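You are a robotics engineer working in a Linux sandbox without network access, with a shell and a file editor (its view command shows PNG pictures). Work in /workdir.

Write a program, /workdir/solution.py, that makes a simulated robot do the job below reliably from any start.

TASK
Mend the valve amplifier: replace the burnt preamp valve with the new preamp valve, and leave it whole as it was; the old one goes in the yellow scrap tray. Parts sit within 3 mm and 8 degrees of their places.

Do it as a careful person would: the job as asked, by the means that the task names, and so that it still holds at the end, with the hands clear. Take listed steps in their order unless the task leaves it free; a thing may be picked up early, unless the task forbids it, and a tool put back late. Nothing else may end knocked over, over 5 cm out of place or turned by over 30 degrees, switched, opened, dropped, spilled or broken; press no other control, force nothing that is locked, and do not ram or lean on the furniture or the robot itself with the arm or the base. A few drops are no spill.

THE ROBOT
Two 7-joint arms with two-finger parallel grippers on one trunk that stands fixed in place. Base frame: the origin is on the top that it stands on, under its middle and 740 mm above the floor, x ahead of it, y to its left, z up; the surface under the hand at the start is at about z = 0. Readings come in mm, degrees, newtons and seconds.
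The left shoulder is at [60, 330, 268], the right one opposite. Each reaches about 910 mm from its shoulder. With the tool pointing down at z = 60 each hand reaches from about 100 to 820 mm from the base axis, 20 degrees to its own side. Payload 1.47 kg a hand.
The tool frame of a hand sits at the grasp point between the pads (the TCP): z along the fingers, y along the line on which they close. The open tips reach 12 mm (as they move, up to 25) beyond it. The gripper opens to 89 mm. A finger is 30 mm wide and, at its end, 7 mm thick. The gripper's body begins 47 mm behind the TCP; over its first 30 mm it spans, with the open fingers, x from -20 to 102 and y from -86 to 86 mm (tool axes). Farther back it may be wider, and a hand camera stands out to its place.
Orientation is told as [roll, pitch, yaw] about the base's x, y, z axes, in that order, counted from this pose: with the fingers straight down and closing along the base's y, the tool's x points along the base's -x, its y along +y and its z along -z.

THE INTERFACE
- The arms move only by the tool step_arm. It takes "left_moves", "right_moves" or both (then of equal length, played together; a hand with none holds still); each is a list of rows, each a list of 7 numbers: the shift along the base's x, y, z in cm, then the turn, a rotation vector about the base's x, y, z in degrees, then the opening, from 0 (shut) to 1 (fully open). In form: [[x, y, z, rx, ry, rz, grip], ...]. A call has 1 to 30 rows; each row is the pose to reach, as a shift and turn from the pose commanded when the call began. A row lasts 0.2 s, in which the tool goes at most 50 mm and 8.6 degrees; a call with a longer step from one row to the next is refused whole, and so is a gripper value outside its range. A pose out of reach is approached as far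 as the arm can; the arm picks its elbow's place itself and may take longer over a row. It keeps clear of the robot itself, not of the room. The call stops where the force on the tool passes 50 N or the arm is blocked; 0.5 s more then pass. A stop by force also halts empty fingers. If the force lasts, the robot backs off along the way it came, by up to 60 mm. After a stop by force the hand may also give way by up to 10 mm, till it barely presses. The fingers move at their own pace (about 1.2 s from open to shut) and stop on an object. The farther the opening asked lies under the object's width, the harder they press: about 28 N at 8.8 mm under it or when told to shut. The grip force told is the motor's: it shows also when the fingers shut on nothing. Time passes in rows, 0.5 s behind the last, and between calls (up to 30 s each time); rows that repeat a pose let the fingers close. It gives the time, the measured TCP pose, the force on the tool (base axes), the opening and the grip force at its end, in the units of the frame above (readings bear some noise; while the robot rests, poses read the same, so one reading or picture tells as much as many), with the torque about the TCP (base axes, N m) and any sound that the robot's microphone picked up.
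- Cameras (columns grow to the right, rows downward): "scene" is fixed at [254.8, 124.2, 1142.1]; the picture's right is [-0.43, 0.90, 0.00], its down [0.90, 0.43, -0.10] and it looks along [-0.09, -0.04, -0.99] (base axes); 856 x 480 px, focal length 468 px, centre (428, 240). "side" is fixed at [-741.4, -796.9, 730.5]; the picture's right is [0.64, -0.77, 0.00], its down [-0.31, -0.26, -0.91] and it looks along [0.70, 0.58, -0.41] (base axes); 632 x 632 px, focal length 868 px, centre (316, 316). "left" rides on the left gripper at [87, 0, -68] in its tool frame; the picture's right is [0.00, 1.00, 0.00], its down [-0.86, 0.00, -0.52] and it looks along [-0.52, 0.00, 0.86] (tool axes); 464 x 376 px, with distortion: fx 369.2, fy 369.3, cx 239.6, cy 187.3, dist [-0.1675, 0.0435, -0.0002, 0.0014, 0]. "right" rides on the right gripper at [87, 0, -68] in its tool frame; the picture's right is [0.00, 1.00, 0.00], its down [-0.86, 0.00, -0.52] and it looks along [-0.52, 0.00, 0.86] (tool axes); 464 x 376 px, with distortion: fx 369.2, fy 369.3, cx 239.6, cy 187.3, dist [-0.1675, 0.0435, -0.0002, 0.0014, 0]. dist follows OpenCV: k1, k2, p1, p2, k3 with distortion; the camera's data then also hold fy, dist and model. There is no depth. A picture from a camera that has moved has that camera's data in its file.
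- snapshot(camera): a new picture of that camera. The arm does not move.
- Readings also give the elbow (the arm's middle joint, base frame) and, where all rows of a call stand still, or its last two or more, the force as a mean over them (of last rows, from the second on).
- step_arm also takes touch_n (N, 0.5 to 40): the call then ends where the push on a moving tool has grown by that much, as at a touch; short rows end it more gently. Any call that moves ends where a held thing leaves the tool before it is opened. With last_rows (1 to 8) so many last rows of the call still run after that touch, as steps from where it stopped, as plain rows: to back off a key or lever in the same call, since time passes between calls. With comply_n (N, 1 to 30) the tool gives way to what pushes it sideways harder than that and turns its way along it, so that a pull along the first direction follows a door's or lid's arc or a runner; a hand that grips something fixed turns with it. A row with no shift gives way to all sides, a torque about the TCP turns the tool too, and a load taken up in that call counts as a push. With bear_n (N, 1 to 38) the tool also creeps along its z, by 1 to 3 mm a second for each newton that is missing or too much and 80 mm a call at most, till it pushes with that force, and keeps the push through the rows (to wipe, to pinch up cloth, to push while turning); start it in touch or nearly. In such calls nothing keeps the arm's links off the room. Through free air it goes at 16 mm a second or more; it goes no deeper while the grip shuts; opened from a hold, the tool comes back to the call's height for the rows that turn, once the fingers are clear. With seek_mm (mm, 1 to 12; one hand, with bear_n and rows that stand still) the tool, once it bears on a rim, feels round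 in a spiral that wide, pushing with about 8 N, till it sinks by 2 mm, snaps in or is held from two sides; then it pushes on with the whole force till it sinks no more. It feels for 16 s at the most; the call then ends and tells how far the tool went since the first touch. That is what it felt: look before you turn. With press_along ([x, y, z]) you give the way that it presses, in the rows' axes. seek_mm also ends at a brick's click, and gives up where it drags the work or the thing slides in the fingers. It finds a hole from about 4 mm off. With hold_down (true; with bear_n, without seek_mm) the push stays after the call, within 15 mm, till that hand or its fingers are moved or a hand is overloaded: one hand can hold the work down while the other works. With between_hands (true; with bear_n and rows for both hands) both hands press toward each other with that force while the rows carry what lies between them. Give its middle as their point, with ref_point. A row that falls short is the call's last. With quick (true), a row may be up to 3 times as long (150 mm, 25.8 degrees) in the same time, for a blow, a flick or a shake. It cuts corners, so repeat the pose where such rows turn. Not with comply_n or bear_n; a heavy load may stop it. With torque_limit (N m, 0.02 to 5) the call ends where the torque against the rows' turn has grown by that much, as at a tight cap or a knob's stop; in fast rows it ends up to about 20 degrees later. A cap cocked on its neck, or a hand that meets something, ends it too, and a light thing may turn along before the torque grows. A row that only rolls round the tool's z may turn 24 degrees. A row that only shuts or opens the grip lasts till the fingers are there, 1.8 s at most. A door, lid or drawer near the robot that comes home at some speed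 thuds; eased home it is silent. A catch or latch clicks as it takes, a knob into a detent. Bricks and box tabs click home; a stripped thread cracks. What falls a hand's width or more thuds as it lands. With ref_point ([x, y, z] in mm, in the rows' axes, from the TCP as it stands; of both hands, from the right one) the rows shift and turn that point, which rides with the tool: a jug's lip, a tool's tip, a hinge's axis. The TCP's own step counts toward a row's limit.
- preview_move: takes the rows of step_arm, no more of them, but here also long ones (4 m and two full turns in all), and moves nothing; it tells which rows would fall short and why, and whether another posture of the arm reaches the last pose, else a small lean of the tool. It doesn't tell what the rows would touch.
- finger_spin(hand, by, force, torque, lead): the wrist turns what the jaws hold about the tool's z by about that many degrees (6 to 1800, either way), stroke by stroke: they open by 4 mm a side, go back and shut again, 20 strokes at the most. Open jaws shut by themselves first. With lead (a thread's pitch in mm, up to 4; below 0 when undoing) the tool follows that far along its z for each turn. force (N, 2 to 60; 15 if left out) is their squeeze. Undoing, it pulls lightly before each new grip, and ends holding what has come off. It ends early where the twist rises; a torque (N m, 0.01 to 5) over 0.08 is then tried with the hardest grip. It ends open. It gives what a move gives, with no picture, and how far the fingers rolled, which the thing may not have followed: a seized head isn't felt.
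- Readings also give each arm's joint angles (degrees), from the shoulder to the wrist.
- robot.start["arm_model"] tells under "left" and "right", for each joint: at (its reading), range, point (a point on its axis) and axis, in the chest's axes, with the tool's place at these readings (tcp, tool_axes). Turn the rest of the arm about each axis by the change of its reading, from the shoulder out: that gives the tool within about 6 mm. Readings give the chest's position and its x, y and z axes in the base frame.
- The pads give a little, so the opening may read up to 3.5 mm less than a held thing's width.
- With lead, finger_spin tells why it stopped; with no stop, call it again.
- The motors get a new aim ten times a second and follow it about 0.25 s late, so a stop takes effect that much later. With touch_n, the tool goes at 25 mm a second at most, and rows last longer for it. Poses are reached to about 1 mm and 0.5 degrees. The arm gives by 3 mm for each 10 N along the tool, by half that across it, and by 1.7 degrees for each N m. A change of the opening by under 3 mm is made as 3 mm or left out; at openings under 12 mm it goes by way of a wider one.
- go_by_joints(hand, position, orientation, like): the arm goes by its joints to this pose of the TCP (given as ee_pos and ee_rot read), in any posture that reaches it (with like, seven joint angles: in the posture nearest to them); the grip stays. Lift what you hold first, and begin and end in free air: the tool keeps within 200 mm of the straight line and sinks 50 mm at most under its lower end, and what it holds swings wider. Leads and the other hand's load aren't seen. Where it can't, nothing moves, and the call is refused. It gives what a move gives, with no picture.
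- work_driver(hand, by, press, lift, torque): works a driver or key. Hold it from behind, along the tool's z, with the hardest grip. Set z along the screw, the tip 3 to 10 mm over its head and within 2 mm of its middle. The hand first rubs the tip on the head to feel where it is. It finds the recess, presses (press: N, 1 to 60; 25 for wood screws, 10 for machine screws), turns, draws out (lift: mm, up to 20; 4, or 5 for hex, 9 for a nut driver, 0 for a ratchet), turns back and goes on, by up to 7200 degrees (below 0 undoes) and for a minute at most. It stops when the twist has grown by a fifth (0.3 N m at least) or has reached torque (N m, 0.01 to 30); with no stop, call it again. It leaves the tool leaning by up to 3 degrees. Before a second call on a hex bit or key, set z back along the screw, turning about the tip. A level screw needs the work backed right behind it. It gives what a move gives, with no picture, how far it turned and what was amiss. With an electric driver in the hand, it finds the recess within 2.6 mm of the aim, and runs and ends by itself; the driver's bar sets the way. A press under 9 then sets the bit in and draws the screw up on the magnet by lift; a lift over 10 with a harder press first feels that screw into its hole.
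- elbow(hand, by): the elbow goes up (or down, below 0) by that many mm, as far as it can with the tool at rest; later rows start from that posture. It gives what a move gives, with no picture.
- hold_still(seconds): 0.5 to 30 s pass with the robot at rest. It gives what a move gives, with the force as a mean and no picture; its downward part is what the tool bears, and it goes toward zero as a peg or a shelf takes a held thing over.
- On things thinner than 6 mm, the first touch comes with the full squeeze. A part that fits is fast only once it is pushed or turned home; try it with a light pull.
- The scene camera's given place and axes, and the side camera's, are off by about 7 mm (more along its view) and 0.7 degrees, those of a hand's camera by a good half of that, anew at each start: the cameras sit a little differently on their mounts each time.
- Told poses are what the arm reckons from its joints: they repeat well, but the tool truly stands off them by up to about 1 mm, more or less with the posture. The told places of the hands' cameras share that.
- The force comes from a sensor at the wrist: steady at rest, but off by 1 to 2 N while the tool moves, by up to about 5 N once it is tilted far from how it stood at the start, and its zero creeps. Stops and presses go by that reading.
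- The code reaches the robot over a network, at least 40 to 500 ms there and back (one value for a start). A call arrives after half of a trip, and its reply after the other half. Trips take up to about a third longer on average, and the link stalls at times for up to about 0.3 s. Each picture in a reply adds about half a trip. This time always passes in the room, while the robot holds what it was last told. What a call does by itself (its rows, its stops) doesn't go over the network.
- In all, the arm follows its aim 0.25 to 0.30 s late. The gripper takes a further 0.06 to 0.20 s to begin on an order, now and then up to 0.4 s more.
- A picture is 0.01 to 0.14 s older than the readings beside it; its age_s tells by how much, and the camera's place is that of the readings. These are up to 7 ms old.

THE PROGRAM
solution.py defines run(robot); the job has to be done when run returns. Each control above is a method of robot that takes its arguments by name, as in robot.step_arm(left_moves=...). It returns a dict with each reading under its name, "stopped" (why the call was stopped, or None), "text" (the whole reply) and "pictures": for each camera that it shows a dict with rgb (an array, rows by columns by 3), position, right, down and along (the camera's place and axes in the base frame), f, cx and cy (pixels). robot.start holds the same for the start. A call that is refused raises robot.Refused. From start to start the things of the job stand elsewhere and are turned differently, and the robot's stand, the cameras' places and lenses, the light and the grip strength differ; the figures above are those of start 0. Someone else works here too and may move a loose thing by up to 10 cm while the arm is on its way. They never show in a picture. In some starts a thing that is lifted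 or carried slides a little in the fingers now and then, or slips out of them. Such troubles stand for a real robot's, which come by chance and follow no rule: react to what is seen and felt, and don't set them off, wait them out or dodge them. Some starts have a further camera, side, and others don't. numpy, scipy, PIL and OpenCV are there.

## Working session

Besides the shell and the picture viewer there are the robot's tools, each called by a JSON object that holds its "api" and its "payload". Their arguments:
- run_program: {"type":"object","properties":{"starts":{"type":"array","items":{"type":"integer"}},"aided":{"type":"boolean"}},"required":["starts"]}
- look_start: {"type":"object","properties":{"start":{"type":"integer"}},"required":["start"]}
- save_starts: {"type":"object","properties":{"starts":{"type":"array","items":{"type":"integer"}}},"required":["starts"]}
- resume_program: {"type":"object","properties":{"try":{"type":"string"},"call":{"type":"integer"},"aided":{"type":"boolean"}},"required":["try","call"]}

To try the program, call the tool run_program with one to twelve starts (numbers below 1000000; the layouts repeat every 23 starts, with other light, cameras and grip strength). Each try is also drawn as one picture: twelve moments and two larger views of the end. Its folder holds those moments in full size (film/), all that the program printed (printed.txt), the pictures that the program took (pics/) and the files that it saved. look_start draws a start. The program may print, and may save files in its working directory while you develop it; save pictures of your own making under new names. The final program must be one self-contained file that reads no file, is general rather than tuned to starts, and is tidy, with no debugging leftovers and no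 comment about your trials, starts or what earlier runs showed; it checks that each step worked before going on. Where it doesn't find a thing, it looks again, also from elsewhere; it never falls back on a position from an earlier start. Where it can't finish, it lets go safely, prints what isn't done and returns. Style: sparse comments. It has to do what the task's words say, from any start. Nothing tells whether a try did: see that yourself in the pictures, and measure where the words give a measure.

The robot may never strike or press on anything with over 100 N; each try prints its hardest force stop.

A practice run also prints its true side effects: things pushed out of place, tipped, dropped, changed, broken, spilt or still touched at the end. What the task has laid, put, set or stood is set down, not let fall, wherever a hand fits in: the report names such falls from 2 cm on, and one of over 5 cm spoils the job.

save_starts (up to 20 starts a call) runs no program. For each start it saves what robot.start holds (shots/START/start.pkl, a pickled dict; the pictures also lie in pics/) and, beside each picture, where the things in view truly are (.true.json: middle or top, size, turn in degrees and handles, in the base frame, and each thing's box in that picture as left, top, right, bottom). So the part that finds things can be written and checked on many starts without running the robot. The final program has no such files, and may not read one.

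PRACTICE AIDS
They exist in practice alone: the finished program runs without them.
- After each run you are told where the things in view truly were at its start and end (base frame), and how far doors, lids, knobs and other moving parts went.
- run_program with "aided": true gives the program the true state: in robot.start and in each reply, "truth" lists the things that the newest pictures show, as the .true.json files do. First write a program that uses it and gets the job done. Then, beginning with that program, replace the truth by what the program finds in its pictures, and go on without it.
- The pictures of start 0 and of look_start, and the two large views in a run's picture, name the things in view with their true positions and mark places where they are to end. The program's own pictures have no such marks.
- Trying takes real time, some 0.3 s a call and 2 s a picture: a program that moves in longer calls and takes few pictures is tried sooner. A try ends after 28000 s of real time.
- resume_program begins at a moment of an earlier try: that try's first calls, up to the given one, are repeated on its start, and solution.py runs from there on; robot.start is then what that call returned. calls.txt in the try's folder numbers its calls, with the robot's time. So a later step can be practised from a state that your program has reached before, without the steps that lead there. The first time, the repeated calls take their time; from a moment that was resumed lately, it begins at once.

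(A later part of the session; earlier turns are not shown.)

```bash
cd /workdir/dev; cat p4_job.py p5_steps.py
```

```text
class Worker:
    """The left arm with its camera: looking, travelling, picking up and setting down."""

    def __init__(self, robot):
        self.robot, self.room = robot, Room()
        self.arm, self.other = Arm(robot, 'left'), Arm(robot, 'right')
        picture, arm, room = robot.start['pictures']['left'], self.arm, self.room
        self.told = arm.rot.T @ (picture['position'] - arm.pos), arm.rot.T @ camera_axes(picture)
        self.mount, self.grey, self.floor = self.told, 0., 300
        self.held = self.in_hand = None
        room.put('robot', room.disc(arm.shoulder, 62, 900), room.disc(self.other.shoulder, 62, 900),
                 room.disc(np.zeros(3), 46, 45), room.block(Pose([-9, 0, 0]), (81, 25), 100),
                 room.block(Pose([-100, 0, 0]), (90, 25), 900))

    def take(self):
        picture = self.robot.snapshot(camera='left')['pictures']['left']
        return picture, self.arm.pos, camera_axes(picture) @ self.told[1].T

    def view(self):
        return View(*self.take(), self.mount, self.arm.width, self.grey)

    def hull(self, opening, margin):
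        """Points on the hand in tool axes; its body gets a wider margin than the fingers."""
        return np.concatenate([box_points(low - margin - 3 * (i > 5), high + margin + 3 * (i > 5), 9 if i < 6 else 18)
                               for i, (low, high) in enumerate(hand_boxes(opening))])

    def forearm_lift(self, p, T):
        points = self.arm.forearm(p, T)
        heights = self.room.at(points)
        return (heights * (heights < TALL) - points[:, 2]).max()

    def fits(self, p, T, hull, room, wrist_range=160):
        return self.arm.may_reach(p, T, wrist_range) and room.depth(p + hull @ T.T) < 0 and self.forearm_lift(p, T) < 0

    def routes(self, p, T):
        """Rows to a pose that pass over the things on the table and round the robot's own columns."""
        arm, held = self.arm, self.held
        hull = self.hull(held.width if held else arm.grip, 10)
        if held:
            hull = np.r_[hull, self.in_hand(held.points(9, 10))]
        poses = [(arm.p, arm.T)] + arm.path(arm.p, arm.T, p, T, 8, 2.5)
        share = np.linspace(0, 1, len(poses))
        floor = self.floor if np.linalg.norm((p - arm.p)[:2]) > 50 else 0
        outward = unit(((p + arm.p) / 2 - arm.shoulder) * [1, 1, 0])
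        tracks = []
        for bow in (0, 40, 80, 130, -40):
            track = np.array([q for q, _ in poses]) + bow * np.sin(np.pi * share)[:, None] * outward
            points = np.array([q + hull @ R.T for q, (_, R) in zip(track, poses)])
            heights = self.room.at(points)
            column = heights > TALL
            lift = np.maximum((np.maximum(heights * ~column, floor) - points[..., 2]).max(1), 0)
            lift = np.maximum(lift, [self.forearm_lift(q, R) for q, (_, R) in zip(track, poses)])
            tracks.append((column.sum() / 5 + abs(bow) / 4 + lift.max(), track, lift))
        for _, track, lift in sorted(tracks, key=lambda option: option[0])[:2]:
            away = abs(np.arange(len(poses)) - np.arange(len(poses))[:, None])
            track[:, 2] = (track[:, 2] + lift - 8 * np.maximum(away - 2, 0)).max(1)
            fine = [(q, R) for q, (_, R) in zip(track, poses)]
            fine = arm.path(arm.p, arm.T, *fine[0], 8, 2.5) + fine + arm.path(*fine[-1], p, T, 8, 2.5)
            rows, step = [(arm.p, arm.T)], 28 if held else 42
            for pose, (q, R) in zip(fine, fine[1:]):
                if np.linalg.norm(q - rows[-1][0]) > step or np.linalg.norm(rotvec(R @ rows[-1][1].T)) > 8:
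                    rows.append(pose)
            yield rows[1:] + [(p, T)] * 2

    def travel(self, p, T, then=None):
        """Goes to a pose if there is a way, and if the place then is in reach from there."""
        self.arm.raise_elbow()
        for rows in self.routes(np.array(p, float), T):
            if self.arm.reaches(rows + ([] if then is None else [(then, T)])):
                check(self.arm.follow(rows), 'the arm was stopped on its way')
                return True
        return False

    def aim(self, target, yaw, distance, pitch=0.):
        T = tool(yaw, pitch)
        return target - T @ (self.mount[0] + distance * self.mount[1][:, 2]), T

    def look_round(self, target, distance, count=3):
        """Views of a point from sides as different as the room allows."""
        arm, room, hull, options = self.arm, self.room, self.hull(self.arm.grip, 10), []
        ring = circle(target, UP, 6, 4)
        ring[:, 2] = np.maximum(ring[:, 2], np.minimum(room.at(ring), target[2] + 35))
        for side in range(0, 360, 15):
            for farther, skew, slant in product((0, 45, 100), (0, 35, -35), (30, 21, 40)):
                eye, T = target + spin([0, 0, side]) @ spin([0, -slant, 0]) @ UP * (distance + farther), tool(side + skew)
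                p = eye - T @ self.mount[0]
                if self.fits(p, T, hull, room, 150) and room.in_sight(eye, ring).all():
                    options.append((arm.wrist_angle(p, T) - skew, p, T))
                    break
        if not options:
            return []
        angles = np.array([option[0] for option in options])
        span = min(np.ptp(angles), 85 * (count - 1))
        now = arm.wrist_angle(arm.p, arm.T)
        middle = np.clip(now, angles.min() + span / 2, angles.max() - span / 2)
        views, used = [], []
        for wanted in middle + np.linspace(-.5, .5, count) * span * (1 if now < middle else -1):
            for _ in range(min(8, len(options))):
                options.sort(key=lambda option: abs(option[0] - wanted) + sum(abs(option[0] - a) < 35 for a in used) * 150)
                angle, p, T = options.pop(0)
                if self.travel(p, T):
                    views.append(self.view())
                    used.append(angle)
                    break
        return views

    def places_round(self, point):
        """Where to look for a thing last known at a point: there, and then farther and farther afield."""
        places = [np.array([x, y, 25.]) for x, y in product((40, 250, 460), (-420, -210, 0, 210, 420, 630))]
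        places = [place for place in places if np.linalg.norm(place - point) > 90 and self.room.at(place) < TALL]
        return [point] + sorted(places, key=lambda place: np.linalg.norm(place - point))[:7]

    def leads(self, rod):
        """Points that are worth a close look for a rod."""
        if not rod.lost:
            yield rod.middle(), []
        for place in self.places_round(rod.middle()):
            self.room.put(rod.name)
            log('TAG', rod.name, 'far')
            views, tried = self.look_round(place, 340), []
            if not views:
                continue
            finder = Finder(rod, views, self.room, place)
            for guess, score in zip(*finder.search(190)):
                if score > -2.5 and len(tried) < 2 and all(np.linalg.norm(guess[:2] - other) > 40 for other in tried):
                    tried.append(guess[:2])
                    log('lead', guess, score)
                    rod.pose = finder.pose(guess)
                    self.room.stamp(rod)
                    yield rod.middle(), views

    def locate_rod(self, rod, count):
        last, rod.marked = rod.pose, False
        self.arm.move(grip=rod.width + 30)
        for point, far in self.leads(rod):
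            log('TAG', rod.name, 'near')
            views = self.look_round(point, 210, count)
            if not views:
                continue
            guesses, scores = Finder(rod, views + far, self.room, point).search(45)
            finder = Finder(rod, views, self.room, point)
            guesses, scores = finder.refine(guesses[:1].repeat(6, 0), 4, 1.)
            log('found', guesses[0], scores[0])
            if scores[0] > -.5:
                rod.pose, rod.lost = finder.pose(guesses[0]), False
                self.room.stamp(rod)
                return views
        rod.pose, rod.lost = last, True
        self.room.put(rod.name)
        raise Trouble(f'the {rod.name} is nowhere to be seen')

    def reach_for(self, part):
        """Brings the open hand over the best grip that the room allows, and returns its place."""
        arm, room, tried = self.arm, self.room.without(part), []
        arm.move(grip=part.width + 18)
        hull, wide, now = self.hull(arm.grip, 1.5), room.widened(1), arm.wrist_angle(arm.p, arm.T)
        options = [(cost + abs(arm.wrist_angle(p, T) - now) / 400 + 120 * (wide.depth(p + hull @ T.T) > 0), p, T)
                   for cost, p, T in part.grasps() if self.fits(p, T, hull, room, 165)]
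        for _, p, T in sorted(options, key=lambda option: option[0]):
            if len(tried) < 40 and not any(T is other for other in tried):
                if self.travel(p + HOVER * UP, T, then=p):
                    log('grasp', _, p, rotvec(T @ DOWN))
                    return p
                tried.append(T)
        raise Trouble(f'the {part.name} is out of reach')

    def take_hold(self, part, p, T):
        arm = self.arm
        arm.move(p + HOVER * UP, T, rest=1)
        arm.move(p, step=5, rest=1, touch_n=4)
        check(np.linalg.norm(arm.pos - p) < 4, f'the fingers met something over the {part.name}')
        arm.move(grip=0)
        check(abs(arm.width - part.width) < 3, f'the fingers missed the {part.name}')

    def carry(self, part, height):
        arm = self.arm
        self.held, self.in_hand = part, Pose(arm.pos, arm.T).inverse() @ part.pose
        self.room.put(part.name)
        check(arm.follow([(arm.p + UP * z, arm.T) for z in np.r_[2:16:2, 20:height:8, height]]),
              f'the {part.name} did not come up')

    def follow_held(self):
        self.held.pose = Pose(self.arm.pos, self.arm.T) @ self.in_hand

    def gauge(self, view):
        """Measures again how the held part sits in the fingers."""
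        part, hand = self.held, Pose(self.arm.pos, self.arm.T)
        self.follow_held()
        pose, share = part.refit([view], part.CARRIED, Pose(part.pose([0, 0, part.length]), hand.R), (20, 12, 7, 4, 2, 2))
        check(share > .35, f'the {part.name} is askew in the fingers')
        if isinstance(part, Valve) or pose.gap(part.pose) > 4 or np.linalg.norm(rotvec(pose.R @ part.pose.R.T)) > 2:
            self.in_hand = hand.inverse() @ pose

    def pose_for(self, pose):
        """The tool pose that brings the held part to a pose."""
        hand = pose @ self.in_hand.inverse()
        return hand.p, hand.R

    def let_go(self):
        arm, part = self.arm, self.held
        self.follow_held()
        arm.move(grip=part.width + 14)
        self.held, part.lost = None, False
        self.room.stamp(part)
        arm.move(arm.p + UP * HOVER, step=12, rest=1)

    def lower(self, p, force, play=8):
        """Goes down until the held part touches; tells how far that was above the expected height."""
        arm = self.arm
        arm.move(p - UP * play, step=3, touch_n=force)
        check(arm.width > self.held.width - 3, f'the {self.held.name} slipped out')
        return arm.pos[2] - p[2] if 'changed by as much' in arm.text else -np.inf

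    def free_spots(self, half, near):
        """Places on the bare table for a rectangle in line with a pose, the nearest to it first."""
        room = self.room
        taken = ~room.bare | (room.top > 0)
        n = int(np.hypot(*half) / room.CELL) + 1
        offsets = room.CELL * np.moveaxis(np.mgrid[-n:n + 1, -n:n + 1], 0, -1)
        inside = np.float32((abs(offsets @ near.R[:2, :2]) <= half).all(-1))
        blocked = cv2.filter2D(np.float32(taken), -1, inside)
        elbow_room = ndimage.distance_transform_edt(room.top < 40) * room.CELL
        reach = np.linalg.norm(room.xy - self.arm.shoulder[:2], axis=-1)
        cost = np.linalg.norm(room.xy - near.p[:2], axis=-1) + 4 * np.maximum(95 - elbow_room, 0) + 5 * blocked
        cost += 2 * np.maximum(280 - reach, 0) + 1e3 * ((reach < 215) | (reach > 700) | (room.xy[..., 0] < 100))
        for _ in range(6):
            spot = room.xy.reshape(-1, 2)[cost.argmin()]
            yield Pose(np.r_[spot, 0], near.R)
            cost[np.linalg.norm(room.xy - spot, axis=-1) < 50] = 1e6

    def poses_down(self, spot):
        """Sets of tool poses that put the held part on a spot: standing, or else lying."""
        part = self.held
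        if not isinstance(part, Rod):
            yield [self.pose_for(spot)]
            return
        x, _, z = self.in_hand.R[:, 2]
        lean = np.degrees(np.arctan2(x, -z))
        for pitch in (lean, lean - 90 * np.sign(lean)):
            R = tool(0, pitch) @ self.in_hand.R
            foot = Pose(UP * (R[2, 2] < .7) * part.width / 2 - R[:, 2] * [1, 1, 0] * part.length / 2, R)
            yield [self.pose_for(spot.moved(0, 0, 0, yaw) @ foot) for yaw in range(0, 360, 20) if abs(pitch) < 72]

    def set_down(self, spots):
        arm, part = self.arm, self.held
        hull = self.hull(part.width + 14, 1)
        effort = lambda pose: abs(arm.wrist_angle(*pose) - arm.wrist_angle(arm.p, arm.T)) + abs(arm.wrist_angle(*pose)) / 2
        for poses in chain(*zip(*map(self.poses_down, spots))):
            poses = [(p, T) for p, T in poses if self.fits(p, T, hull, self.room)]
            for p, T in sorted(poses, key=effort)[:6]:
                if self.travel(p + UP * 16, T, then=p):
                    if abs(self.lower(p, 2)) < 10:
                        return self.let_go()
                    arm.move(p + UP * HOVER)
                    break
        raise Trouble(f'there is no place for the {part.name}')


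class Job(Worker):
    def __init__(self, robot):
        super().__init__(robot)
        self.amp, self.socket, self.cage, self.shield = Amplifier(), Socket(), Cage(), Shield()
        self.old, self.new = Valve('burnt valve'), Valve('new valve')
        self.tray, self.shots = None, []

    def survey(self):
        arm, shift = self.arm, 15 * len(self.shots)
        if not self.shots:
            for q in np.array([[100., -30, -100, 95, 0, 70, -90], [150, -10, -168, 80, 0, 75, -90]]):
                self.other.by_joints(*self.other.forward(q)[:2], q)
        arm.move(arm.p + UP * max(400 - arm.p[2], 0), grip=OPEN)
        log('TAG', 'survey')
        for x, y in ((230, 470), (230, 100), (210, -200)):
            p, T = self.aim(np.array([x + shift, y, 0.]), 180 - shift / 2, 560, 20)
            q = arm.posture(p, T)
            if (q is not None and arm.by_joints(p, T, q)) or self.travel(p, T):
                self.shots.append(self.take())
        check(self.shots, 'the table is out of view')
        self.map_table()

    def map_table(self):
        room, pictures = self.room, [shot[0] for shot in self.shots]
        self.mount = measure_mount(pictures, self.told)
        self.grey = np.median([light_and_hue(picture['rgb'])[1] for picture in pictures], (0, 1, 2))
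        views = [View(*shot, self.mount, OPEN, self.grey) for shot in self.shots]
        check(self.find_amp(views), 'the amplifier is not to be seen')
        check(self.find_tray(views), 'the scrap tray is not to be seen')
        score, board = room.match(views, 'green', 12, (44, 39))
        log('board', score, board.p)
        if score > .3:
            room.put('board', room.block(board, (50, 45), 12), room.disc(board.p, 20, 21))
        self.new.pose, self.new.lost = board if score > .3 else self.amp.pose.moved(0, -220), True
        self.cage.pose = self.amp.pose.moved(0, 0, DECK)
        room.stamp(self.cage)
        room.scan(views, self.arm.shoulder)
        self.floor = 65

    def find_amp(self, views):
        amp, fits = Amplifier(), []
        score, chassis = self.room.match(views, 'red', 50, (72, 142))
        for turn in (0, 180):
            amp.pose = chassis.moved(0, 0, 0, turn).moved(-amp.BACK, 0)
            fits.append(amp.refit(views, [10, 10, .01, .01, .01, 4], reaches=(12, 8, 5, 3, 2)))
        pose, share = max(fits, key=lambda found: found[1])
        log('amp', score, pose.p, share)
        if score > .3 and share > .3 and pose.gap(self.amp.pose) > 8:
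            self.place_amp(pose)
        return score > .3 and share > .3

    def place_amp(self, pose):
        self.amp.pose, self.socket.pose = pose, pose.moved(0, self.amp.SOCKET, DECK)
        self.room.put('amplifier', *self.amp.heights(self.room))

    def find_tray(self, views):
        room = self.room
        score, tray = room.match(views, 'yellow', 18, (65, 50))
        log('tray', score, tray.p, bearing(tray.R[:, 0]))
        if score > .6:
            self.tray = tray
            room.put('tray', room.block(tray, (66, 51), 26) - room.block(tray, (55, 40), 22))
        return score > .6

    def locate_tray(self):
        for place in self.places_round(self.tray.p):
            log('TAG', 'tray')
            views = self.look_round(place, 360, 2)
            if views and self.find_tray(views):
                return views
        raise Trouble('the scrap tray is nowhere to be seen')

    def locate_cage(self):
        cage, room, last = self.cage, self.room, self.cage.pose
        for place in self.places_round(cage.middle())[:4]:
            log('TAG', 'cage far')
            views = self.look_round(place * [1, 1, 0] + UP * 110, 380)
            for level in (0, DECK) * bool(views):
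                within = np.linalg.norm(room.xy - place[:2], axis=-1) < 200
                score, handle = room.match(views, 'wood', level + 104, (8, 26), within)
                cage.pose = handle.moved(0, 0, level, 180 * (handle.R[:, 0] @ last.R[:, 0] < 0))
                cage.pose, share = cage.refit(views, [6, 6, .1, .01, .01, 8], reaches=(14, 10, 7, 4, 2, 2))
                if score > .3 and share > .4:
                    cage.lost = False
                    return room.stamp(cage)
        cage.pose = last
        raise Trouble('the cage is not to be seen standing anywhere')

    def locate(self, part):
        if part is self.cage:
            return self.locate_cage()
        views = self.locate_rod(part, 4 if part is self.new else 3)
        if part is self.new and part.upright():
            part.find_stripe(views, self.room.without(part))

    def in_socket(self, part):
        return isinstance(part, Rod) and part.upright() and part.pose.gap(self.socket.pose) < 8

    def approach(self, part):
        """Brings the open hand over a part, and returns the place where it is to grip."""
        if not self.in_socket(part):
            return self.reach_for(part)
        p = self.socket.pose([0, 0, part.GRIP + 2])
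        self.arm.move(grip=part.width + 14)
        check(self.travel(p + HOVER * UP, self.socket.pose.R @ tool(0)), 'the socket is out of reach')
        return p

    def sight(self, part, view):
        """How a part has shifted from where it was thought to be, or None if it isn't there."""
        if isinstance(part, Valve) and self.in_socket(part):
            return Pose() if self.sight_socket(view) else None
        if isinstance(part, Valve) or not part.upright():
            finder = Finder(part, [view], self.room, part.middle())
            guesses, scores = finder.refine(finder.guess(part.pose).repeat(6, 0), 4, 1.2)
            log('sight', finder.pose(guesses[0]).p - part.pose.p, scores[0])
            return Pose() if scores[0] > -3 else None
        pose, share = part.refit([view], part.RESTING, reaches=(20, 12, 7, 4, 2, 2))
        return pose @ part.pose.inverse() if share > .6 else None

    def sight_socket(self, view):
        pose, share = self.socket.refit([view], self.socket.RESTING, reaches=(12, 7, 4, 2, 2))
        if share > .5 and self.socket.empty:
            self.socket.pose = pose
        return share > .5 and pose.gap(self.socket.pose) < 3

    def pick(self, part):
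        arm = self.arm
        for _ in range(3):
            if part.lost or (part is self.new and not self.in_socket(part)):
                self.locate(part)
            p = self.approach(part)
            log('TAG', part.name, 'over')
            shift = self.sight(part, self.view())
            if shift:
                part.pose = shift @ part.pose
                break
            self.lose(part)
        check(shift, f'the {part.name} is not where it was seen')
        part.lost, seated = True, self.in_socket(part)
        if seated and part is self.shield:
            self.socket.pose = Pose(part.pose.p, self.socket.pose.R)
        self.take_hold(part, shift(p), shift.R @ arm.T)
        self.settle(part)
        self.carry(part, 100 if part is self.cage else 66 if seated else 30)

    def lose(self, part):
        part.lost = True
        self.arm.move(self.arm.p + UP * 60)
        if part.pose.p[2] > DECK - 5:
            self.recheck_amp()

    def recheck_amp(self):
        log('TAG', 'amp')
        views = self.look_round(self.amp.pose([30, 0, DECK]), 450)
        check(views and self.find_amp(views), 'the amplifier is not to be seen')

    def settle(self, part):
        """Works out where the closed fingers have brought a part that still rests on its place."""
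        hand = Pose(self.arm.pos, self.arm.T)
        if isinstance(part, Rod):
            local = hand.inverse() @ part.pose
            axis = unit(local.R[:, 2] * [1, 0, 1])
            part.pose = hand @ Pose(local([0, 0, 30]) * [1, 0, 1], spin(np.degrees(np.cross(local.R[:, 2], axis))) @ local.R)
            part.pose = part.pose.moved(0, 0, -30)
        part.marked = False
        if part is self.old or hand.R[:, 2] @ part.pose.R[:, 2] > -.998:
            return
        log('TAG', part.name, 'grip')
        view = self.view()
        if part is self.new and not part.find_stripe([view], Room()):
            return
        pose, share = part.refit([view], part.GRIPPED, Pose(part.pose([0, 0, part.length]), hand.R), (12, 7, 4, 2, 2))
        check(share > .3 or part is self.new, f'the {part.name} is not between the fingers as it should be')
        part.pose, part.marked = pose, share > .5

    def park(self):
        part, at = self.held, self.amp.pose.moved
        half, near = {self.cage: ((45, 123), at(60, 400)), self.shield: ((30, 30), at(120, 200))}.get(part, ((40, 40), at(150, -190)))
        self.set_down(self.free_spots(half, near))

    def press_home(self, home, clear):
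        """Lowers the held part from the height clear onto its home, pushes it in and lets go."""
        arm, part = self.arm, self.held
        p, T = self.pose_for(home)
        arm.move(p + UP * clear, T, step=8, rest=2)
        above = self.lower(p, 4)
        if above > 13:
            arm.move(rest=8, bear_n=6, seek_mm=3)
            above = self.lower(np.r_[arm.p[:2], p[2]], 4)
        check(abs(above) < 13, f'the {part.name} does not go onto its place')
        for more, options in ((0, {}), (4, {}), (8, {}), (8, {'seek_mm': 3})):
            arm.move(rest=9, bear_n=part.PUSH + more, **options)
            latched = 'snap' in arm.text
            if latched or arm.stopped:
                break
        if not arm.stopped:
            arm.move(arm.p + UP * (part.PUSH + more) / 4, rest=1)
        check(latched, f'the {part.name} did not snap home')
        self.in_hand = Pose(arm.pos, arm.T).inverse() @ home
        self.let_go()
        log('TAG', part.name, 'home')
        view = self.view()
        if part is self.new:
            arm.move(T=self.socket.pose.R @ tool(0), rest=1)
            view = self.view()
            part.find_stripe([view], Room())
        part.pose, share = part.refit([view], part.SEATED)
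        off = home.inverse() @ part.pose
        log('off', off.p, bearing(off.R[:, 0]), share)
        check(share > .5 and off.gap(Pose()) < 2.5 and abs(bearing(off.R[:, 0])) < 5, f'the {part.name} does not sit right')

    def take_cage_off(self):
        cage = self.cage
        if not cage.lost:
            log('TAG', 'cage round')
            pose, share = cage.refit(self.look_round(cage.pose([0, 0, cage.ROOF]), 220), cage.RESTING, reaches=(12, 7, 4, 2, 2))
            cage.lost = share < .4
        if cage.lost:
            self.locate_cage()
        else:
            cage.pose = pose
        if cage.pose.gap(self.amp.pose.moved(0, 0, DECK)) < 12:
            self.place_amp(cage.pose.moved(0, 0, -DECK))
        self.pick(cage)
        self.shield.pose = self.socket.pose.moved(0, 0, 0, 180)
        self.room.stamp(self.shield)
        self.park()

    def take_shield_off(self):
        self.old.pose = self.socket.pose.moved(0, 0, 2)
        self.room.stamp(self.old)
        self.pick(self.shield)
        self.park()

    def scrap_old_valve(self):
        old = self.old
        self.pick(old)
        self.socket.empty = True
        self.locate_tray()
        self.set_down(self.tray.moved(x, y, 4) for x, y in ((0, 0), (25, 0), (-25, 0)))
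        finder = Finder(old, self.locate_tray(), self.room, self.tray.p)
        guesses, scores = finder.search(85)
        log('found', guesses[0], scores[0])
        old.lost = True
        check(scores[0] > -2 and (abs(self.tray.inverse()(finder.pose(guesses[0])([0, 0, 27]))) < [60, 45, 40]).all(),
              'the burnt valve is not in the tray')

    def keyed(self):
        """Whether the new valve is held straight, with its stripe toward the camera."""
        return self.new.marked and abs(bearing(self.in_hand.R[:, 0])) < 30

    def fit_new_valve(self):
        valve = self.new
        for _ in range(4):
            self.pick(valve)
            if self.keyed():
                break
            self.park()
        check(self.held, 'the new valve could not be taken with its stripe in view')
        home = lambda: self.socket.pose.moved(0, 0, 2, 180)
        check(self.travel(*self.pose_for(home().moved(0, 0, 42))), 'the socket is out of reach')
        log('TAG', 'socket')
        view = self.view()
        check(self.sight_socket(view), 'the socket is not where it was')
        self.follow_held()
        check(valve.find_stripe([view], Room()), 'the stripe has turned out of view')
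        self.in_hand = Pose(self.arm.pos, self.arm.T).inverse() @ valve.pose
        self.gauge(view)
        check(self.keyed(), 'the new valve has turned in the fingers')
        self.press_home(home(), 16)
        self.socket.empty = False

    def put_shield_on(self):
        self.pick(self.shield)
        for _ in range(3):
            if self.in_hand.R[2, 2] < -.998:
                break
            self.park()
            self.pick(self.shield)
        home = self.socket.pose.moved(0, 0, 0, bearing(DOWN @ self.in_hand.R[:, 0]))
        check(self.travel(*self.pose_for(home.moved(0, 0, 72))), 'the socket is out of reach')
        log('TAG', 'shield up')
        view = self.view()
        check(self.sight_socket(view), 'the socket is not where it was')
        self.gauge(view)
        self.press_home(home, 66)

    def put_cage_on(self):
        self.pick(self.cage)
        home = self.amp.pose.moved(0, 0, DECK)
        check(self.travel(*self.pose_for(home.moved(0, 0, 100))), 'the amplifier is out of reach')
        log('TAG', 'cage up')
        self.gauge(self.view())
        self.press_home(home, 90)

    def recover(self):
        """After trouble: notes where a dropped part should lie, sets a held one down, and frees the hand."""
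        arm, part = self.arm, self.held
        if part and arm.width < part.width - 3:
            self.held, part.lost = None, True
            part.pose = Pose(arm.pos * [1, 1, 0], self.amp.pose.R)
        elif not part and arm.grip == 0:
            arm.move(grip=arm.width + 14)
        arm.move(arm.p + UP * np.clip(260 - arm.p[2], 0, 100), step=10)
        if self.held:
            self.park()

    def attempt(self, step, tries=4):
        for _ in range(tries):
            try:
                self.recover() if self.troubled else None
                self.troubled = False
                step()
                return True
            except (Trouble, self.robot.Refused) as trouble:
                print(f'Trouble: {trouble}.')
                log('TROUBLE', trouble)
                self.troubled = True
        return False

    def withdraw(self):
        arm = self.arm
        if self.troubled:
            self.attempt(lambda: None, 2)
        if self.held:
            self.lower(arm.p * [1, 1, 0], 3)
            self.let_go()
        arm.move(arm.p + UP * max(320 - arm.p[2], 0))


def run(robot):
    robot = Spy(robot)
    job = Job(robot)
    log_job(job)
    job.troubled = False
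    steps = [(job.survey, 'find the amplifier'), (job.take_cage_off, 'take the cage off'),
             (job.take_shield_off, 'take the shield off'), (job.scrap_old_valve, 'put the burnt valve in the scrap tray'),
             (job.fit_new_valve, 'fit the new valve'), (job.put_shield_on, 'put the shield back'),
             (job.put_cage_on, 'put the cage back')]
    while steps and job.attempt(steps[0][0]):
        steps.pop(0)
    job.withdraw()
    print('Not done: ' + ', '.join(words for _, words in steps) + '.' if steps else 'The amplifier is mended.')
```

```bash
cd /workdir/dev; cat dbg.py a4.py cases.py labels.py ds.py train2.py signs.py lg.sh ls.sh
```

```text
import pickle as _pk
_D={}
def log(*a):
    if a[0]=='TAG': _D['spy'].tag='_'.join(a[1:]).replace(' ','_'); return
    if a[0] in('found','sight','off','refit','TROUBLE','stripe'): a=a+tuple(_truth(a))
    with open('log.txt','a') as f: print(*[np.round(x,2) if isinstance(x,(np.ndarray,float)) else x for x in a],file=f)
class Spy:
    def __init__(s,r): s.r=r; s.start=r.start; s.Refused=r.Refused; s.n=0; s.truth={}; s.tag=''; s.note(r.start); s.pics=[]; s.last=r.start; _D['spy']=s
    def note(s,o):
        for t in o.get('truth',[]): s.truth[t['name']+('_top' if 'top' in t else '')]=t
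    def __getattr__(s,name):
        def call(**kw):
            s.n+=1
            try: o=getattr(s.r,name)(**kw)
            except s.Refused as e:
                log(s.n,name,'REFUSED',str(e)[:200]); raise
            s.note(o)
            opt={k:v for k,v in kw.items() if not k.endswith('_moves') and k not in('position','orientation','like','hand')}
            h='right' if 'right_moves' in kw or kw.get('hand')=='right' else 'left'
            if name=='snapshot':
                p=dict(o['pictures'][kw['camera']]); p.pop('rgb')
                s.pics.append(dict(n=s.n,tag=s.tag,cam=kw['camera'],pic=p,truth=o.get('truth'),pos=s.last['left_ee_pos'],rot=s.last['left_ee_rot'],w=s.last['left_grip_width']))
                cv2.imwrite(f"v{s.n:03d}_{s.tag}.png",o['pictures'][kw['camera']]['rgb'][...,::-1])
                _pk.dump(s.pics,open('pics.pkl','wb'))
                log(s.n,'snap',s.tag)
            elif name=='preview_move':
                if 'every row is in reach' not in o['text']: log(s.n,'preview',o['text'][:120])
            else:
                s.last=o
                extra=[l[:150] for l in o['text'].split('\n') if not l.startswith(('left_','right_','time','chest','left joints allow','right joints allow'))]
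                log(s.n,name[:4],h[0],'t',o['time'],o[h+'_ee_pos'],o[h+'_ee_rot'],'F',o[h+'_contact_force'],'M',o[h+'_moment'],'w',o[h+'_grip_width'],'J',[int(j) for j in o[h+'_joint angles']],opt or '',extra or '')
            return o
        return call

NAMES={'cage':'valve cage','shield':'valve shield','burnt':'burnt preamp valve','new':'new preamp valve','socket':'new preamp valve'}
def _truth(a):
    s=_D['spy']; t=s.truth.get(NAMES.get(s.tag.split('_')[0]))
    return ['| T',t['centre'],t['yaw'],t['tilt']] if t else []
def log_job(job):
    _D['job']=job
    if 'hook' in globals(): hook(job)

def run(robot):
    robot=Spy(robot); job=Job(robot); log_job(job); job.troubled=False; arm=job.arm
    seed=int(robot.start['pictures']['left']['rgb'].sum()); rng=np.random.default_rng(seed)
    job.attempt(job.survey)
    def drop(part):
        for i in range(60):
            goal=np.array([rng.uniform(130,340),rng.uniform(-330,330),0])
            if job.room.widened(8).at(goal)<30 and np.linalg.norm(goal[:2]-[60,330])>240 and np.linalg.norm(goal[:2]-[60,-330])>150:
                a=rng.uniform(0,6.28); T=spin(np.r_[np.cos(a),np.sin(a),0]*rng.uniform(25,35))@tool(rng.uniform(-100,100)+110)
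                if job.fits(goal+UP*90,T,job.hull(40,5),job.room) and job.travel(goal+UP*90,T): break
        arm.move(grip=part.width+10); arm.move(rest=4); job.held=None; part.lost=True; part.pose=Pose(arm.pos*[1,1,0]); arm.move(arm.p+UP*100)
    def play(part,n):
        for i in range(n):
            if not job.attempt(lambda:(job.pick(part),drop(part)),1): return
        job.attempt(lambda:job.locate(part),1)
    job.places_round=lambda p:[p]
    play(job.new,3)
    if job.attempt(job.take_cage_off,2):
        job.old.pose=job.socket.pose.moved(0,0,2); job.room.stamp(job.old)
        play(job.shield,2); play(job.old,1)
import sys,pickle,os; sys.path.insert(0,'/workdir/dev')
from ds import *
import types
g=lib('p1_core','p1_looks','p2_view','p3_room','p3_sparts','p3_tfind','p4_job','p5_steps'); g['log']=lambda *a:None
N={'v':'new preamp valve','d':'new preamp valve','s':'valve shield','o':'burnt preamp valve'}
START=pickle.load(open('/workdir/shots/0/start.pkl','rb'))
def offline(d):
    """mount, grey, room things for a run"""
    f=f'/tmp/cache_{d}.pkl'
    if os.path.exists(f): return pickle.load(open(f,'rb'))
    S=[p for p in shots(d) if p['tag']=='survey']
    job=g['Job'](types.SimpleNamespace(start=START))
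    job.shots=[(p['pic'],np.array(p['pos'],float),g['camera_axes'](p['pic'])@TOLD[1].T) for p in S]; job.told=TOLD; job.map_table()
    out=dict(mount=job.mount,grey=job.grey,things={k:v.astype(np.float16) for k,v in job.room.things.items()},bare=job.room.bare)
    pickle.dump(out,open(f,'wb')); return out
def mkview(p,mount,grey):
    q=p['pic']; T=np.array([q[k] for k in('right','down','along')]).T@TOLD[1].T
    v=g['View'](q,np.array(p['pos'],float),T,mount,p['w'],grey); v.info=p; return v
def load(d,tags):
    o=offline(d); return [mkview(p,o['mount'],o['grey']) for p in shots(d,tags)]
def room_of(d,cage=True):
    o=offline(d); r=g['Room'](); r.things={k:v.astype(float) for k,v in o['things'].items()}; r.bare=o['bare']
    r.put('x' if cage else 'cage'); return r
RUNS=[d.split('/')[-1] for d in sorted(glob.glob('/workdir/runs/01[0-4]_*'))]
def cases(runs=RUNS):
    for d in runs:
        P=pickle.load(open(f'/workdir/runs/{d}/pics.pkl','rb'))
        for k in 'vsod':
            T=[t for p in P if p['tag'] in(k+'far',k+'near') for t in p['truth'] if t['name']==N[k]]
            if T: yield d,k,T[-1]
from cases import *
FLIP={'13_12o','13_2d','13_23d','13_5s','13_8o','14_42v','16_19v80','16_19v185'}
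HARD={'12_4d'}
def all_cases():
    for d,k,t in cases():
        key=f'{d[1:3]}_{d[9:]}{k}'
        yield dict(d=d,k=k,t=t,key=key,hard=key in HARD,sets={x:[p['n'] for p in pickle.load(open(f'/workdir/runs/{d}/pics.pkl','rb')) if p['tag']==k+x] for x in('far','near')})
def true_pose(c):
    t=c['t']; top,L=(57,57) if c['k']=='s' else (39.5,54)
    p=np.array(t['centre']); y=np.radians(t['yaw']+90+180*(c['key'] in FLIP)); ti=np.radians(t['tilt'])
    a=np.array([np.cos(y)*np.sin(ti),np.sin(y)*np.sin(ti),np.cos(ti)])
    if t['tilt']<5: p[2]=t['foot_top_z'][0]+L/2
    return p+a*(top-L/2),a
def view_sets(c):
    d=c['d']; room=room_of(d,cage=c['k']=='v' and d<'015'); o=offline(d); S=shots(d)
    for tag,ns in c['sets'].items():
        V=[mkview(p,o['mount'],o['grey']) for p in S if p['n'] in ns]
        if V: yield tag,V,room
SKIP=set()
_old=all_cases
PART={'new':'v','shield':'s','burnt':'o'}
def all_cases():
    yield from _old()
    for d in sorted(x.split('/')[-1] for x in glob.glob('/workdir/runs/0*') if x.split('/')[-1]>'015'):
        f=f'/workdir/runs/{d}/pics.pkl'
        if not os.path.exists(f): continue
        P=pickle.load(open(f,'rb')); groups=[]
        if sum(p['tag']=='survey' for p in P)<3 or not P[0]['truth']: continue
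        last=None
        for p in P:
            w=p['tag'].split('_')
            if w[0] in PART and w[-1] in('far','near'):
                if last==p['tag'] and len(groups[-1][2])<(3 if w[-1]=='far' or w[0]!='new' else 4): groups[-1][2].append(p)
                else: groups.append((PART[w[0]],w[-1],[p]))
            last=p['tag']
        cs=[]
        for k,tag,ps in groups:
            T=[t for p in ps for t in p['truth'] if t['name']==N[k]]
            if len(T)<2 or T[0]['centre']!=T[-1]['centre']: continue
            t=T[0]; p=ps[0]['pic']
            if tag=='near' and np.mean([np.linalg.norm(np.array(q['pos'][:2])-t['centre'][:2]) for q in ps])>75: continue
            if cs and cs[-1]['k']==k and cs[-1]['t']['centre']==t['centre']: cs[-1]['sets'].setdefault(tag,[q['n'] for q in ps])
            else: cs.append(dict(d=d,k=k,t=t,key=f'{d[1:3]}_{d[9:]}{k}{ps[0]["n"]}',sets={tag:[q['n'] for q in ps]}))
        for c in cs:
            c['hard']=c['key'] in HARD
            if c['key'] not in SKIP: yield c
import pickle,glob,numpy as np,cv2,sys
sys.path.insert(0,'/workdir/dev')
from cam import Cam
from mont import mont
def shots(d,tags=None):
    d=glob.glob('/workdir/runs/'+d)[0]; out=[]
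    for p in pickle.load(open(d+'/pics.pkl','rb')):
        if tags and p['tag'] not in tags: continue
        if p['cam']!='left' and not tags: continue
        q=dict(p['pic']); q['rgb']=cv2.imread(f"{d}/v{p['n']:03d}_{p['tag']}.png")[...,::-1].copy()
        p['pic']=q; p['c']=Cam(q); p['run']=d.split('/')[-1]
        p['t']={t['name']+('_top' if 'top' in t else ''):t for t in p['truth'] or []}
        out.append(p)
    return out
def crop(p,X,mm=45,size=220,gain=1.6,img=None):
    c=p['c']; u,v=c.px(X)[0]; r=mm*369/np.linalg.norm(np.array(X)-c.o); s=size/(2*r)
    M=np.array([[s,0,size/2-s*u],[0,s,size/2-s*v]])
    im=cv2.warpAffine(c.rgb if img is None else img,M,(size,size),flags=cv2.INTER_CUBIC)
    return np.clip(im*float(gain),0,255).astype(np.uint8)
FULL=['008_start1','009_start3','009_start7','009_start10','009_start13','009_start16']
ALL=FULL+['009_start5','009_start18','009_start19']
import os
def lib(*parts):
    g={}
    exec(''.join(open(f'/workdir/dev/{p}.py').read() for p in parts),g); return g
def told_of(d):
    n=int(d.split('start')[1]); s=pickle.load(open(f'/workdir/shots/{n}/start.pkl','rb')); return s
def draw(view,curves,gain=1.5,scale=2,col=(0,255,0)):
    im=cv2.resize(np.clip(view.rgb*gain,0,255).astype(np.uint8),None,fx=scale,fy=scale,interpolation=cv2.INTER_CUBIC)
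    for pts in curves:
        for u,v in view.pixel(pts):
            if abs(u)<2000 and abs(v)<2000: cv2.circle(im,(int((u+.5)*scale*16-8),int((v+.5)*scale*16-8)),16,col,-1,cv2.LINE_AA,4)
    return im
TOLD=(np.array([86.5,0,-68.]),np.array([[0,1,0],[-.8560,0,-.5170],[-.5170,0,.8560]]).T)
def view_of(g,p,mount=TOLD):
    q=p['pic']; T=np.array([q[k] for k in('right','down','along')]).T@TOLD[1].T
    return g['View'](q,np.array(p['pos'],float),T,mount,p['w'])
def views_of(g,d,tags=None):
    S=shots(d); m=g['measure_mount']([p['pic'] for p in S if p['w']>88 and p['tag'] in('survey','vfar','cage')],TOLD)
    out=[]
    for p in S:
        if tags is None or p['tag'] in tags:
            v=view_of(g,p,m); v.info=p; out.append(v)
    return out
import sys,time; sys.path.insert(0,'/workdir/dev')
from cases import *
from labels import *
globals().update({k:v for k,v in g.items() if k not in('log',)})
from scipy.optimize import minimize
np.set_printoptions(precision=2,suppress=True,linewidth=220)
rng=np.random.default_rng(1)
ROD={'v':('new valve',True),'d':('new valve',True),'o':('burnt valve',True),'s':('shield',False)}
def true_X(f,H,A):
    X=np.array([[H[0],H[1],0,bearing(A),round(np.degrees(np.arccos(np.clip(A[2],-1,1))))]],float)
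    if X[0,4]>85: X[0,4]=90
    if X[0,4]<5: X[0,4]=0
    X[0,2]=H[2]-f.poses(X)[0][0,2]
    if abs(X[0,2])<3: X[0,2]=0
    return X
def write(L):
    out='\n\nLOOKS = {\n'
    for n,two in L.items():
        out+=f"    '{n}': ("+(',\n'+' '*(len(n)+9)).join('dict('+', '.join(f'{a}={b:g}' for a,b in w.items())+')' for w in two)+'),\n'
    open('/workdir/dev/p1_looks.py','w').write(out[:-2]+'}\n')
def mine(kinds,verbose,only=None):
  for case in all_cases():
    d,k,t,key=case['d'],case['k'],case['t'],case['key']
    kk='v' if k=='d' else k
    if kk not in kinds or (only and only not in key): continue
    rod=Valve(ROD[k][0]) if ROD[k][1] else Shield(); H,A=true_pose(case)
    f_=f'/tmp/data_{kk}.pkl'; DATA=DD.setdefault(kk,pickle.load(open(f_,'rb')) if os.path.exists(f_) else {})
    for tag,V,room in view_sets(case):
        t0=time.time(); far='far' in tag
        f=Finder(rod,V,room,H+rng.normal(0,25 if far else 4,3)*[1,1,0])
        S=f.seeds(150 if far else 60); S=S[np.argsort(-f.score(S))]
        X,s=f.refine(S); tt=time.time()-t0
        Xa=np.r_[X,f.refine(S,1,1.5)[0],f.refine(S[S[:,4]==0],3)[0],f.refine(S[S[:,4]>0],3)[0]]
        Xt0=true_X(f,H,A)
        if Xt0[0,4]==90:
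            fl=Xt0.copy(); fl[0,:2]=(H-A*(2*rod.top-rod.length))[:2]; fl[0,3]+=180; Xa=np.r_[Xa,f.refine(fl.repeat(3,0),4,1.5)[0]]
        sa=f.score(Xa); F,cnt=f.mean_traits(Xa); Hs,As=f.poses(Xa)
        mid=lambda H,A:H-A*(rod.top-rod.length/2)
        err=np.linalg.norm(mid(Hs,As)-mid(H,A),axis=1); ang=np.degrees(np.arccos(np.clip(As@A,-1,1)))
        bad=((err>13)|(ang>40))&(cnt>0)
        Xt,st=f.refine(Xt0.repeat(4,0),4,.6); Ft,ct=f.mean_traits(Xt[:1]); names=list(F)
        M=np.array([F[n] for n in names]).T; pen=sa-np.where(Xa[:,4]==0,*(sum(w*F.get(n,1) for n,w in l.items()) for l in rod.looks))
        D=DATA.setdefault((key,tag),dict(neg=np.zeros((0,len(names)+2)))); D['names']=names
        D['pos']=np.r_[[Ft[n][0] for n in names],Xt[0,4]==0] if ct[0]>0 and not case.get('hard') else None
        new=np.c_[M,Xa[:,4]==0,np.minimum(pen,0)*(pen<-.6)][bad][np.argsort(-sa[bad])]
        D['neg']=np.r_[D['neg'],new[new[:,-2]==0][:30],new[new[:,-2]==1][:20]][-250:]
        ok=err[0]<6 and ang[0]<15; riv=sa[bad].max() if bad.any() else -9
        if not ok or verbose or st[0]<0 or riv>st[0]-1: print(key,tag.ljust(5),'t%d'%Xt0[0,4],len(V),ct[0],'%.1fs'%tt,'OK ' if ok else 'BAD','true %.1f'%st[0],'best %.1f'%s[0],'rival %.1f'%riv,'err %.1f ang %.0f'%(err[0],ang[0]),X[0].round() if not ok else '',flush=True)
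  for kk in DD: pickle.dump(DD[kk],open(f'/tmp/data_{kk}.pkl','wb'))
def solve(kinds):
  for kk in kinds:
    D=list(pickle.load(open(f'/tmp/data_{kk}.pkl','rb')).values()); names=D[0]['names']; two=[]
    for up in (1,0):
        P=np.array([v['pos'][:-1] for v in D if v['pos'] is not None and v['pos'][-1]==up]).reshape(-1,len(names))
        N_=[v['neg'][v['neg'][:,-2]==up] for v in D]; N_=[n for n in N_ if len(n)]
        Nf=np.concatenate(N_); idx=np.repeat(np.arange(len(N_)),[len(n) for n in N_]); k=len(P)/len(N_)
        def loss(w):
            zp=P@w[:-1]+w[-1]; z=Nf[:,:-2]@w[:-1]+w[-1]+Nf[:,-1]
            e=np.exp(np.minimum(2*z,60)); S=np.bincount(idx,e)+1e-30; zz=np.log(S)/2
            l=np.logaddexp(0,1-zp).sum()+np.logaddexp(0,zz).sum()*k**.5+.05*(w[:-1]**2).sum()+.25*np.sqrt(w[:-1]**2+.003).sum()
            gp=-1/(1+np.exp(zp-1)); gn=(k**.5/(1+np.exp(-zz)))[idx]*e/S[idx]
            return l,np.r_[P.T@gp+Nf[:,:-2].T@gn+.1*w[:-1]+.25*w[:-1]/np.sqrt(w[:-1]**2+.003),gp.sum()+gn.sum()]
        w=minimize(loss,np.zeros(len(names)+1),jac=True).x
        small=abs(w[:-1])<.3; w[-1]+=P.mean(0)[small]@w[:-1][small]
        two.append({**{n:round(x,1) for n,x,sm in zip(names,w,small) if not sm},'bias':round(w[-1],1)})
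        print(kk,'up' if up else 'lying',len(P),{a:float(b) for a,b in two[-1].items()})
    L=lib('p1_looks')['LOOKS']; L[ROD[kk][0]]=tuple(two); write(L); LOOKS[ROD[kk][0]]=tuple(two)
DD={}
if __name__=='__main__':
    import io,contextlib
    n=int(sys.argv[2])
    for i in range(n):
        with contextlib.redirect_stdout(io.StringIO() if i<n-1 else sys.stdout): mine(sys.argv[1],'-v' in sys.argv,([a[2:] for a in sys.argv if a.startswith('-k')]+[None])[0])
        if '-n' not in sys.argv:
            with contextlib.redirect_stdout(io.StringIO() if i<n-1 else sys.stdout): solve(sys.argv[1])
import sys; sys.path.insert(0,'/workdir/dev')
from labels import *
ims=[];labs=[]
for c in all_cases():
    if c['t']['tilt']<10 or c['k'] not in sys.argv[1] or (len(sys.argv)>2 and c['key']<sys.argv[2]): continue
    H,A=true_pose(c)
    sets=list(view_sets(c)); V=sets[-1][1][:3]
    for v in V:
        im=v.info['pic']['rgb'].copy(); cv2.circle(im,tuple(np.int32(v.pixel(H+A*(22 if c['k']!='s' else 8)))),3,(0,255,0),-1)
        ims.append(crop(v.info,H-A*(12 if c['k']!='s' else 28),48,133,1.5,im))
    ims+=[np.zeros((133,133,3),np.uint8)]*(3-len(V)); labs+=[c['key'],'','']
mont(ims,'/tmp/m1.png',9,1,labs)
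#!/bin/bash
# compact log: lg.sh run from to
awk -v a=$2 -v b=$3 '{ if ($1 ~ /^[0-9]+$/) n=$1; if (n>=a && n<=b) print }' /workdir/runs/${1%_*}_start${1#*_}/log.txt | sed -e 's/, /,/g' -e 's/ M \[[^]]*\]//' -e "s/ (left hand): the force on the tool changed by as much as was asked.*/ TOUCH/" -e 's/step l t //' | cut -c1-${4:-210}
#!/bin/bash
# summary log
/workdir/dev/lg.sh $1 ${2:-0} ${3:-9999} 400 | grep -v ' snap \| preview \|go_b\|elbo' | awk '!/^[0-9]+ [0-9.]+ / || /TOUCH|heard|bear|stop|left the/' | sed -e 's/ J \[[^]]*\]//' -e 's/  */ /g' -e 's/-0\. /0 /g' -e 's/ 0\. / 0 /g'| cut -c1-${4:-200}
```

```bash
cd /workdir/dev; ls /workdir/runs | tail -30; ./ls.sh 019_64 | head -40; grep -h -B3 "out of reach" /workdir/runs/019_*/log.txt | cut -c1-200 | grep -E "found|TROUBLE"
```

```text
013_start5
013_start6
013_start8
013_start9
014_start30
014_start33
014_start37
014_start38
014_start40
014_start41
014_start42
014_start43
014_start44
014_start45
014_start51
015_start1
016_start1
016_start18
016_start19
016_start5
017_start1
018_start1
019_start60
019_start61
019_start62
019_start63
019_start64
019_start65
019_start66
019_start67
refit amplifier 3 [-10.19 0.42 0 0 0 2.06] 0.66
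refit amplifier 3 [ 7.4 -3. 0 0 0 2.18] 0.41
amp 0.5341667 [137.35 19.81 0 ] 0.66
tray 0.9561839 [ 267. -333. 0.] 2.0
board 0.74979943 [ 129. -210. 0.]
lead [ 24.41 -218.01 0 184.99 90. ] 3.08
found [ 24.11 -217.73 0 185.32 90. ] 1.59 | T [35.0,-217.0,10.0] 95.0 90
TROUBLE the new valve is out of reach | T [35.0,-217.0,10.0] 95.0 90
refit cage 3 [-1.97 0.31 0 0 0 0 ] 0.68 | T [135.0,20.0,115.0] -90.0 0
grasp 0.04 [135.38 20.11 176. ] [ 0 0 90.06]
refit cage 1 [-0.29 0.13 0 0 0 0.17] 0.91 | T [135.0,20.0,115.0] -90.0 0
refit cage 1 [ 0.03 -0.14 0 0. 0 -0.18] 0.58 | T [135.0,20.0,115.0] -90.0 0
55 76.5 [135.0,20.5,276.2] [0.1,0.1,90.1] F [0.3,-0.1,-3.1] w 11.9 ['heard: pop']
59 85.3 [294.0,483.1,115.6] [0.0,0.1,90.0] F [-0.2,-0.1,-2.2] w 11.9 {'touch_n': 2} ["stopped in row 8 TOUCH
refit shield 1 [ 0.25 -0.02 0 0 0 0 ] 1.0 | T [135.0,76.0,89.0] -90.0 0
refit shield 1 [ 0.23 0.11 0 0 0 0 ] 0.84 | T [135.0,76.0,89.0] -90.0 0
71 104.0 [135.1,76.0,179.4] [0.1,-0.1,0.1] F [0.3,0.1,-0.2] w 25.9 ['heard: pop']
lead [ 250.69 -131.27 0 9.53 90. ] 1.35
found [ 251.36 -131.42 0 8.42 90. ] 0.9 | T [222.0,-137.0,13.0] 103.0 90
TROUBLE the shield is out of reach | T [222.0,-137.0,13.0] 103.0 90
refit socket 1 [-0.27 -0.29 0 0 0 0 ] 1.0 | T [135.0,76.0,89.0] -90.0 0
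107 160.5 [134.6,76.2,176.6] [-0.2,0.0,0.2] F [0.1,0.0,-0.1] w 21.3 ['heard: pop']
lead [ 287.41 -182. 0 100.67 90. ] 1.82
found [ 286.9 -180.67 0 105.93 90. ] 1.23 | T [291.0,-194.0,11.0] -165.0 90
found [305.05  -8.15   0.   171.07  90.  ] 3.92 | T [318.0, -11.0, 11.0] 78.0 90
TROUBLE the new valve is out of reach | T [318.0, -11.0, 11.0] 78.0 90
TROUBLE the new valve is nowhere to be seen | T [243.0, -146.0, 11.0] -20.0 90
found [ 157.85 -268.04    0.     -3.58    0.  ] -0.01 | T [156.0, -268.0, 27.0] -16.0 0
found [ 345.34 -275.82    0.    287.13   90.  ] 1.95 | T [341.0, -265.0, 11.0] -166.0 90
TROUBLE the new valve is out of reach | T [341.0, -265.0, 11.0] -166.0 90
found [236.53 -71.71  60.   269.13  90.  ] -6.08 | T [376.0, -53.0, 13.0] -129.0 90
found [ 273.17 -245.69    0.    171.07   90.  ] 3.24 | T [285.0, -247.0, 11.0] 80.0 90
TROUBLE the new valve is out of reach | T [285.0, -247.0, 11.0] 80.0 90
found [ 301.05 -110.61    0.      6.3     0.  ] 3.18 | T [302.0, -109.0, 29.0] 42.0 0
TROUBLE the socket is out of reach | T [221.0, -318.0, 17.0] 5.0 90
found [  24.11 -217.73    0.    185.32   90.  ] 1.59 | T [35.0, -217.0, 10.0] 95.0 90
TROUBLE the new valve is out of reach | T [35.0, -217.0, 10.0] 95.0 90
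found [ 251.36 -131.42    0.      8.42   90.  ] 0.9 | T [222.0, -137.0, 13.0] 103.0 90
TROUBLE the shield is out of reach | T [222.0, -137.0, 13.0] 103.0 90
found [ 206.96 -237.82    0.    368.03   90.  ] -0.6 | T [195.0, -240.0, 10.0] 97.0 90
TROUBLE the new valve is nowhere to be seen | T [195.0, -240.0, 10.0] 97.0 90
found [ 271.69 -225.09    0.     13.3    90.  ] -0.43 | T [246.0, -230.0, 13.0] 104.0 90
found [247.91 -79.52   0.   113.95  90.  ] 2.66 | T [255.0, -90.0, 11.0] 22.0 90
TROUBLE the new valve is out of reach | T [255.0, -90.0, 11.0] 22.0 90
```

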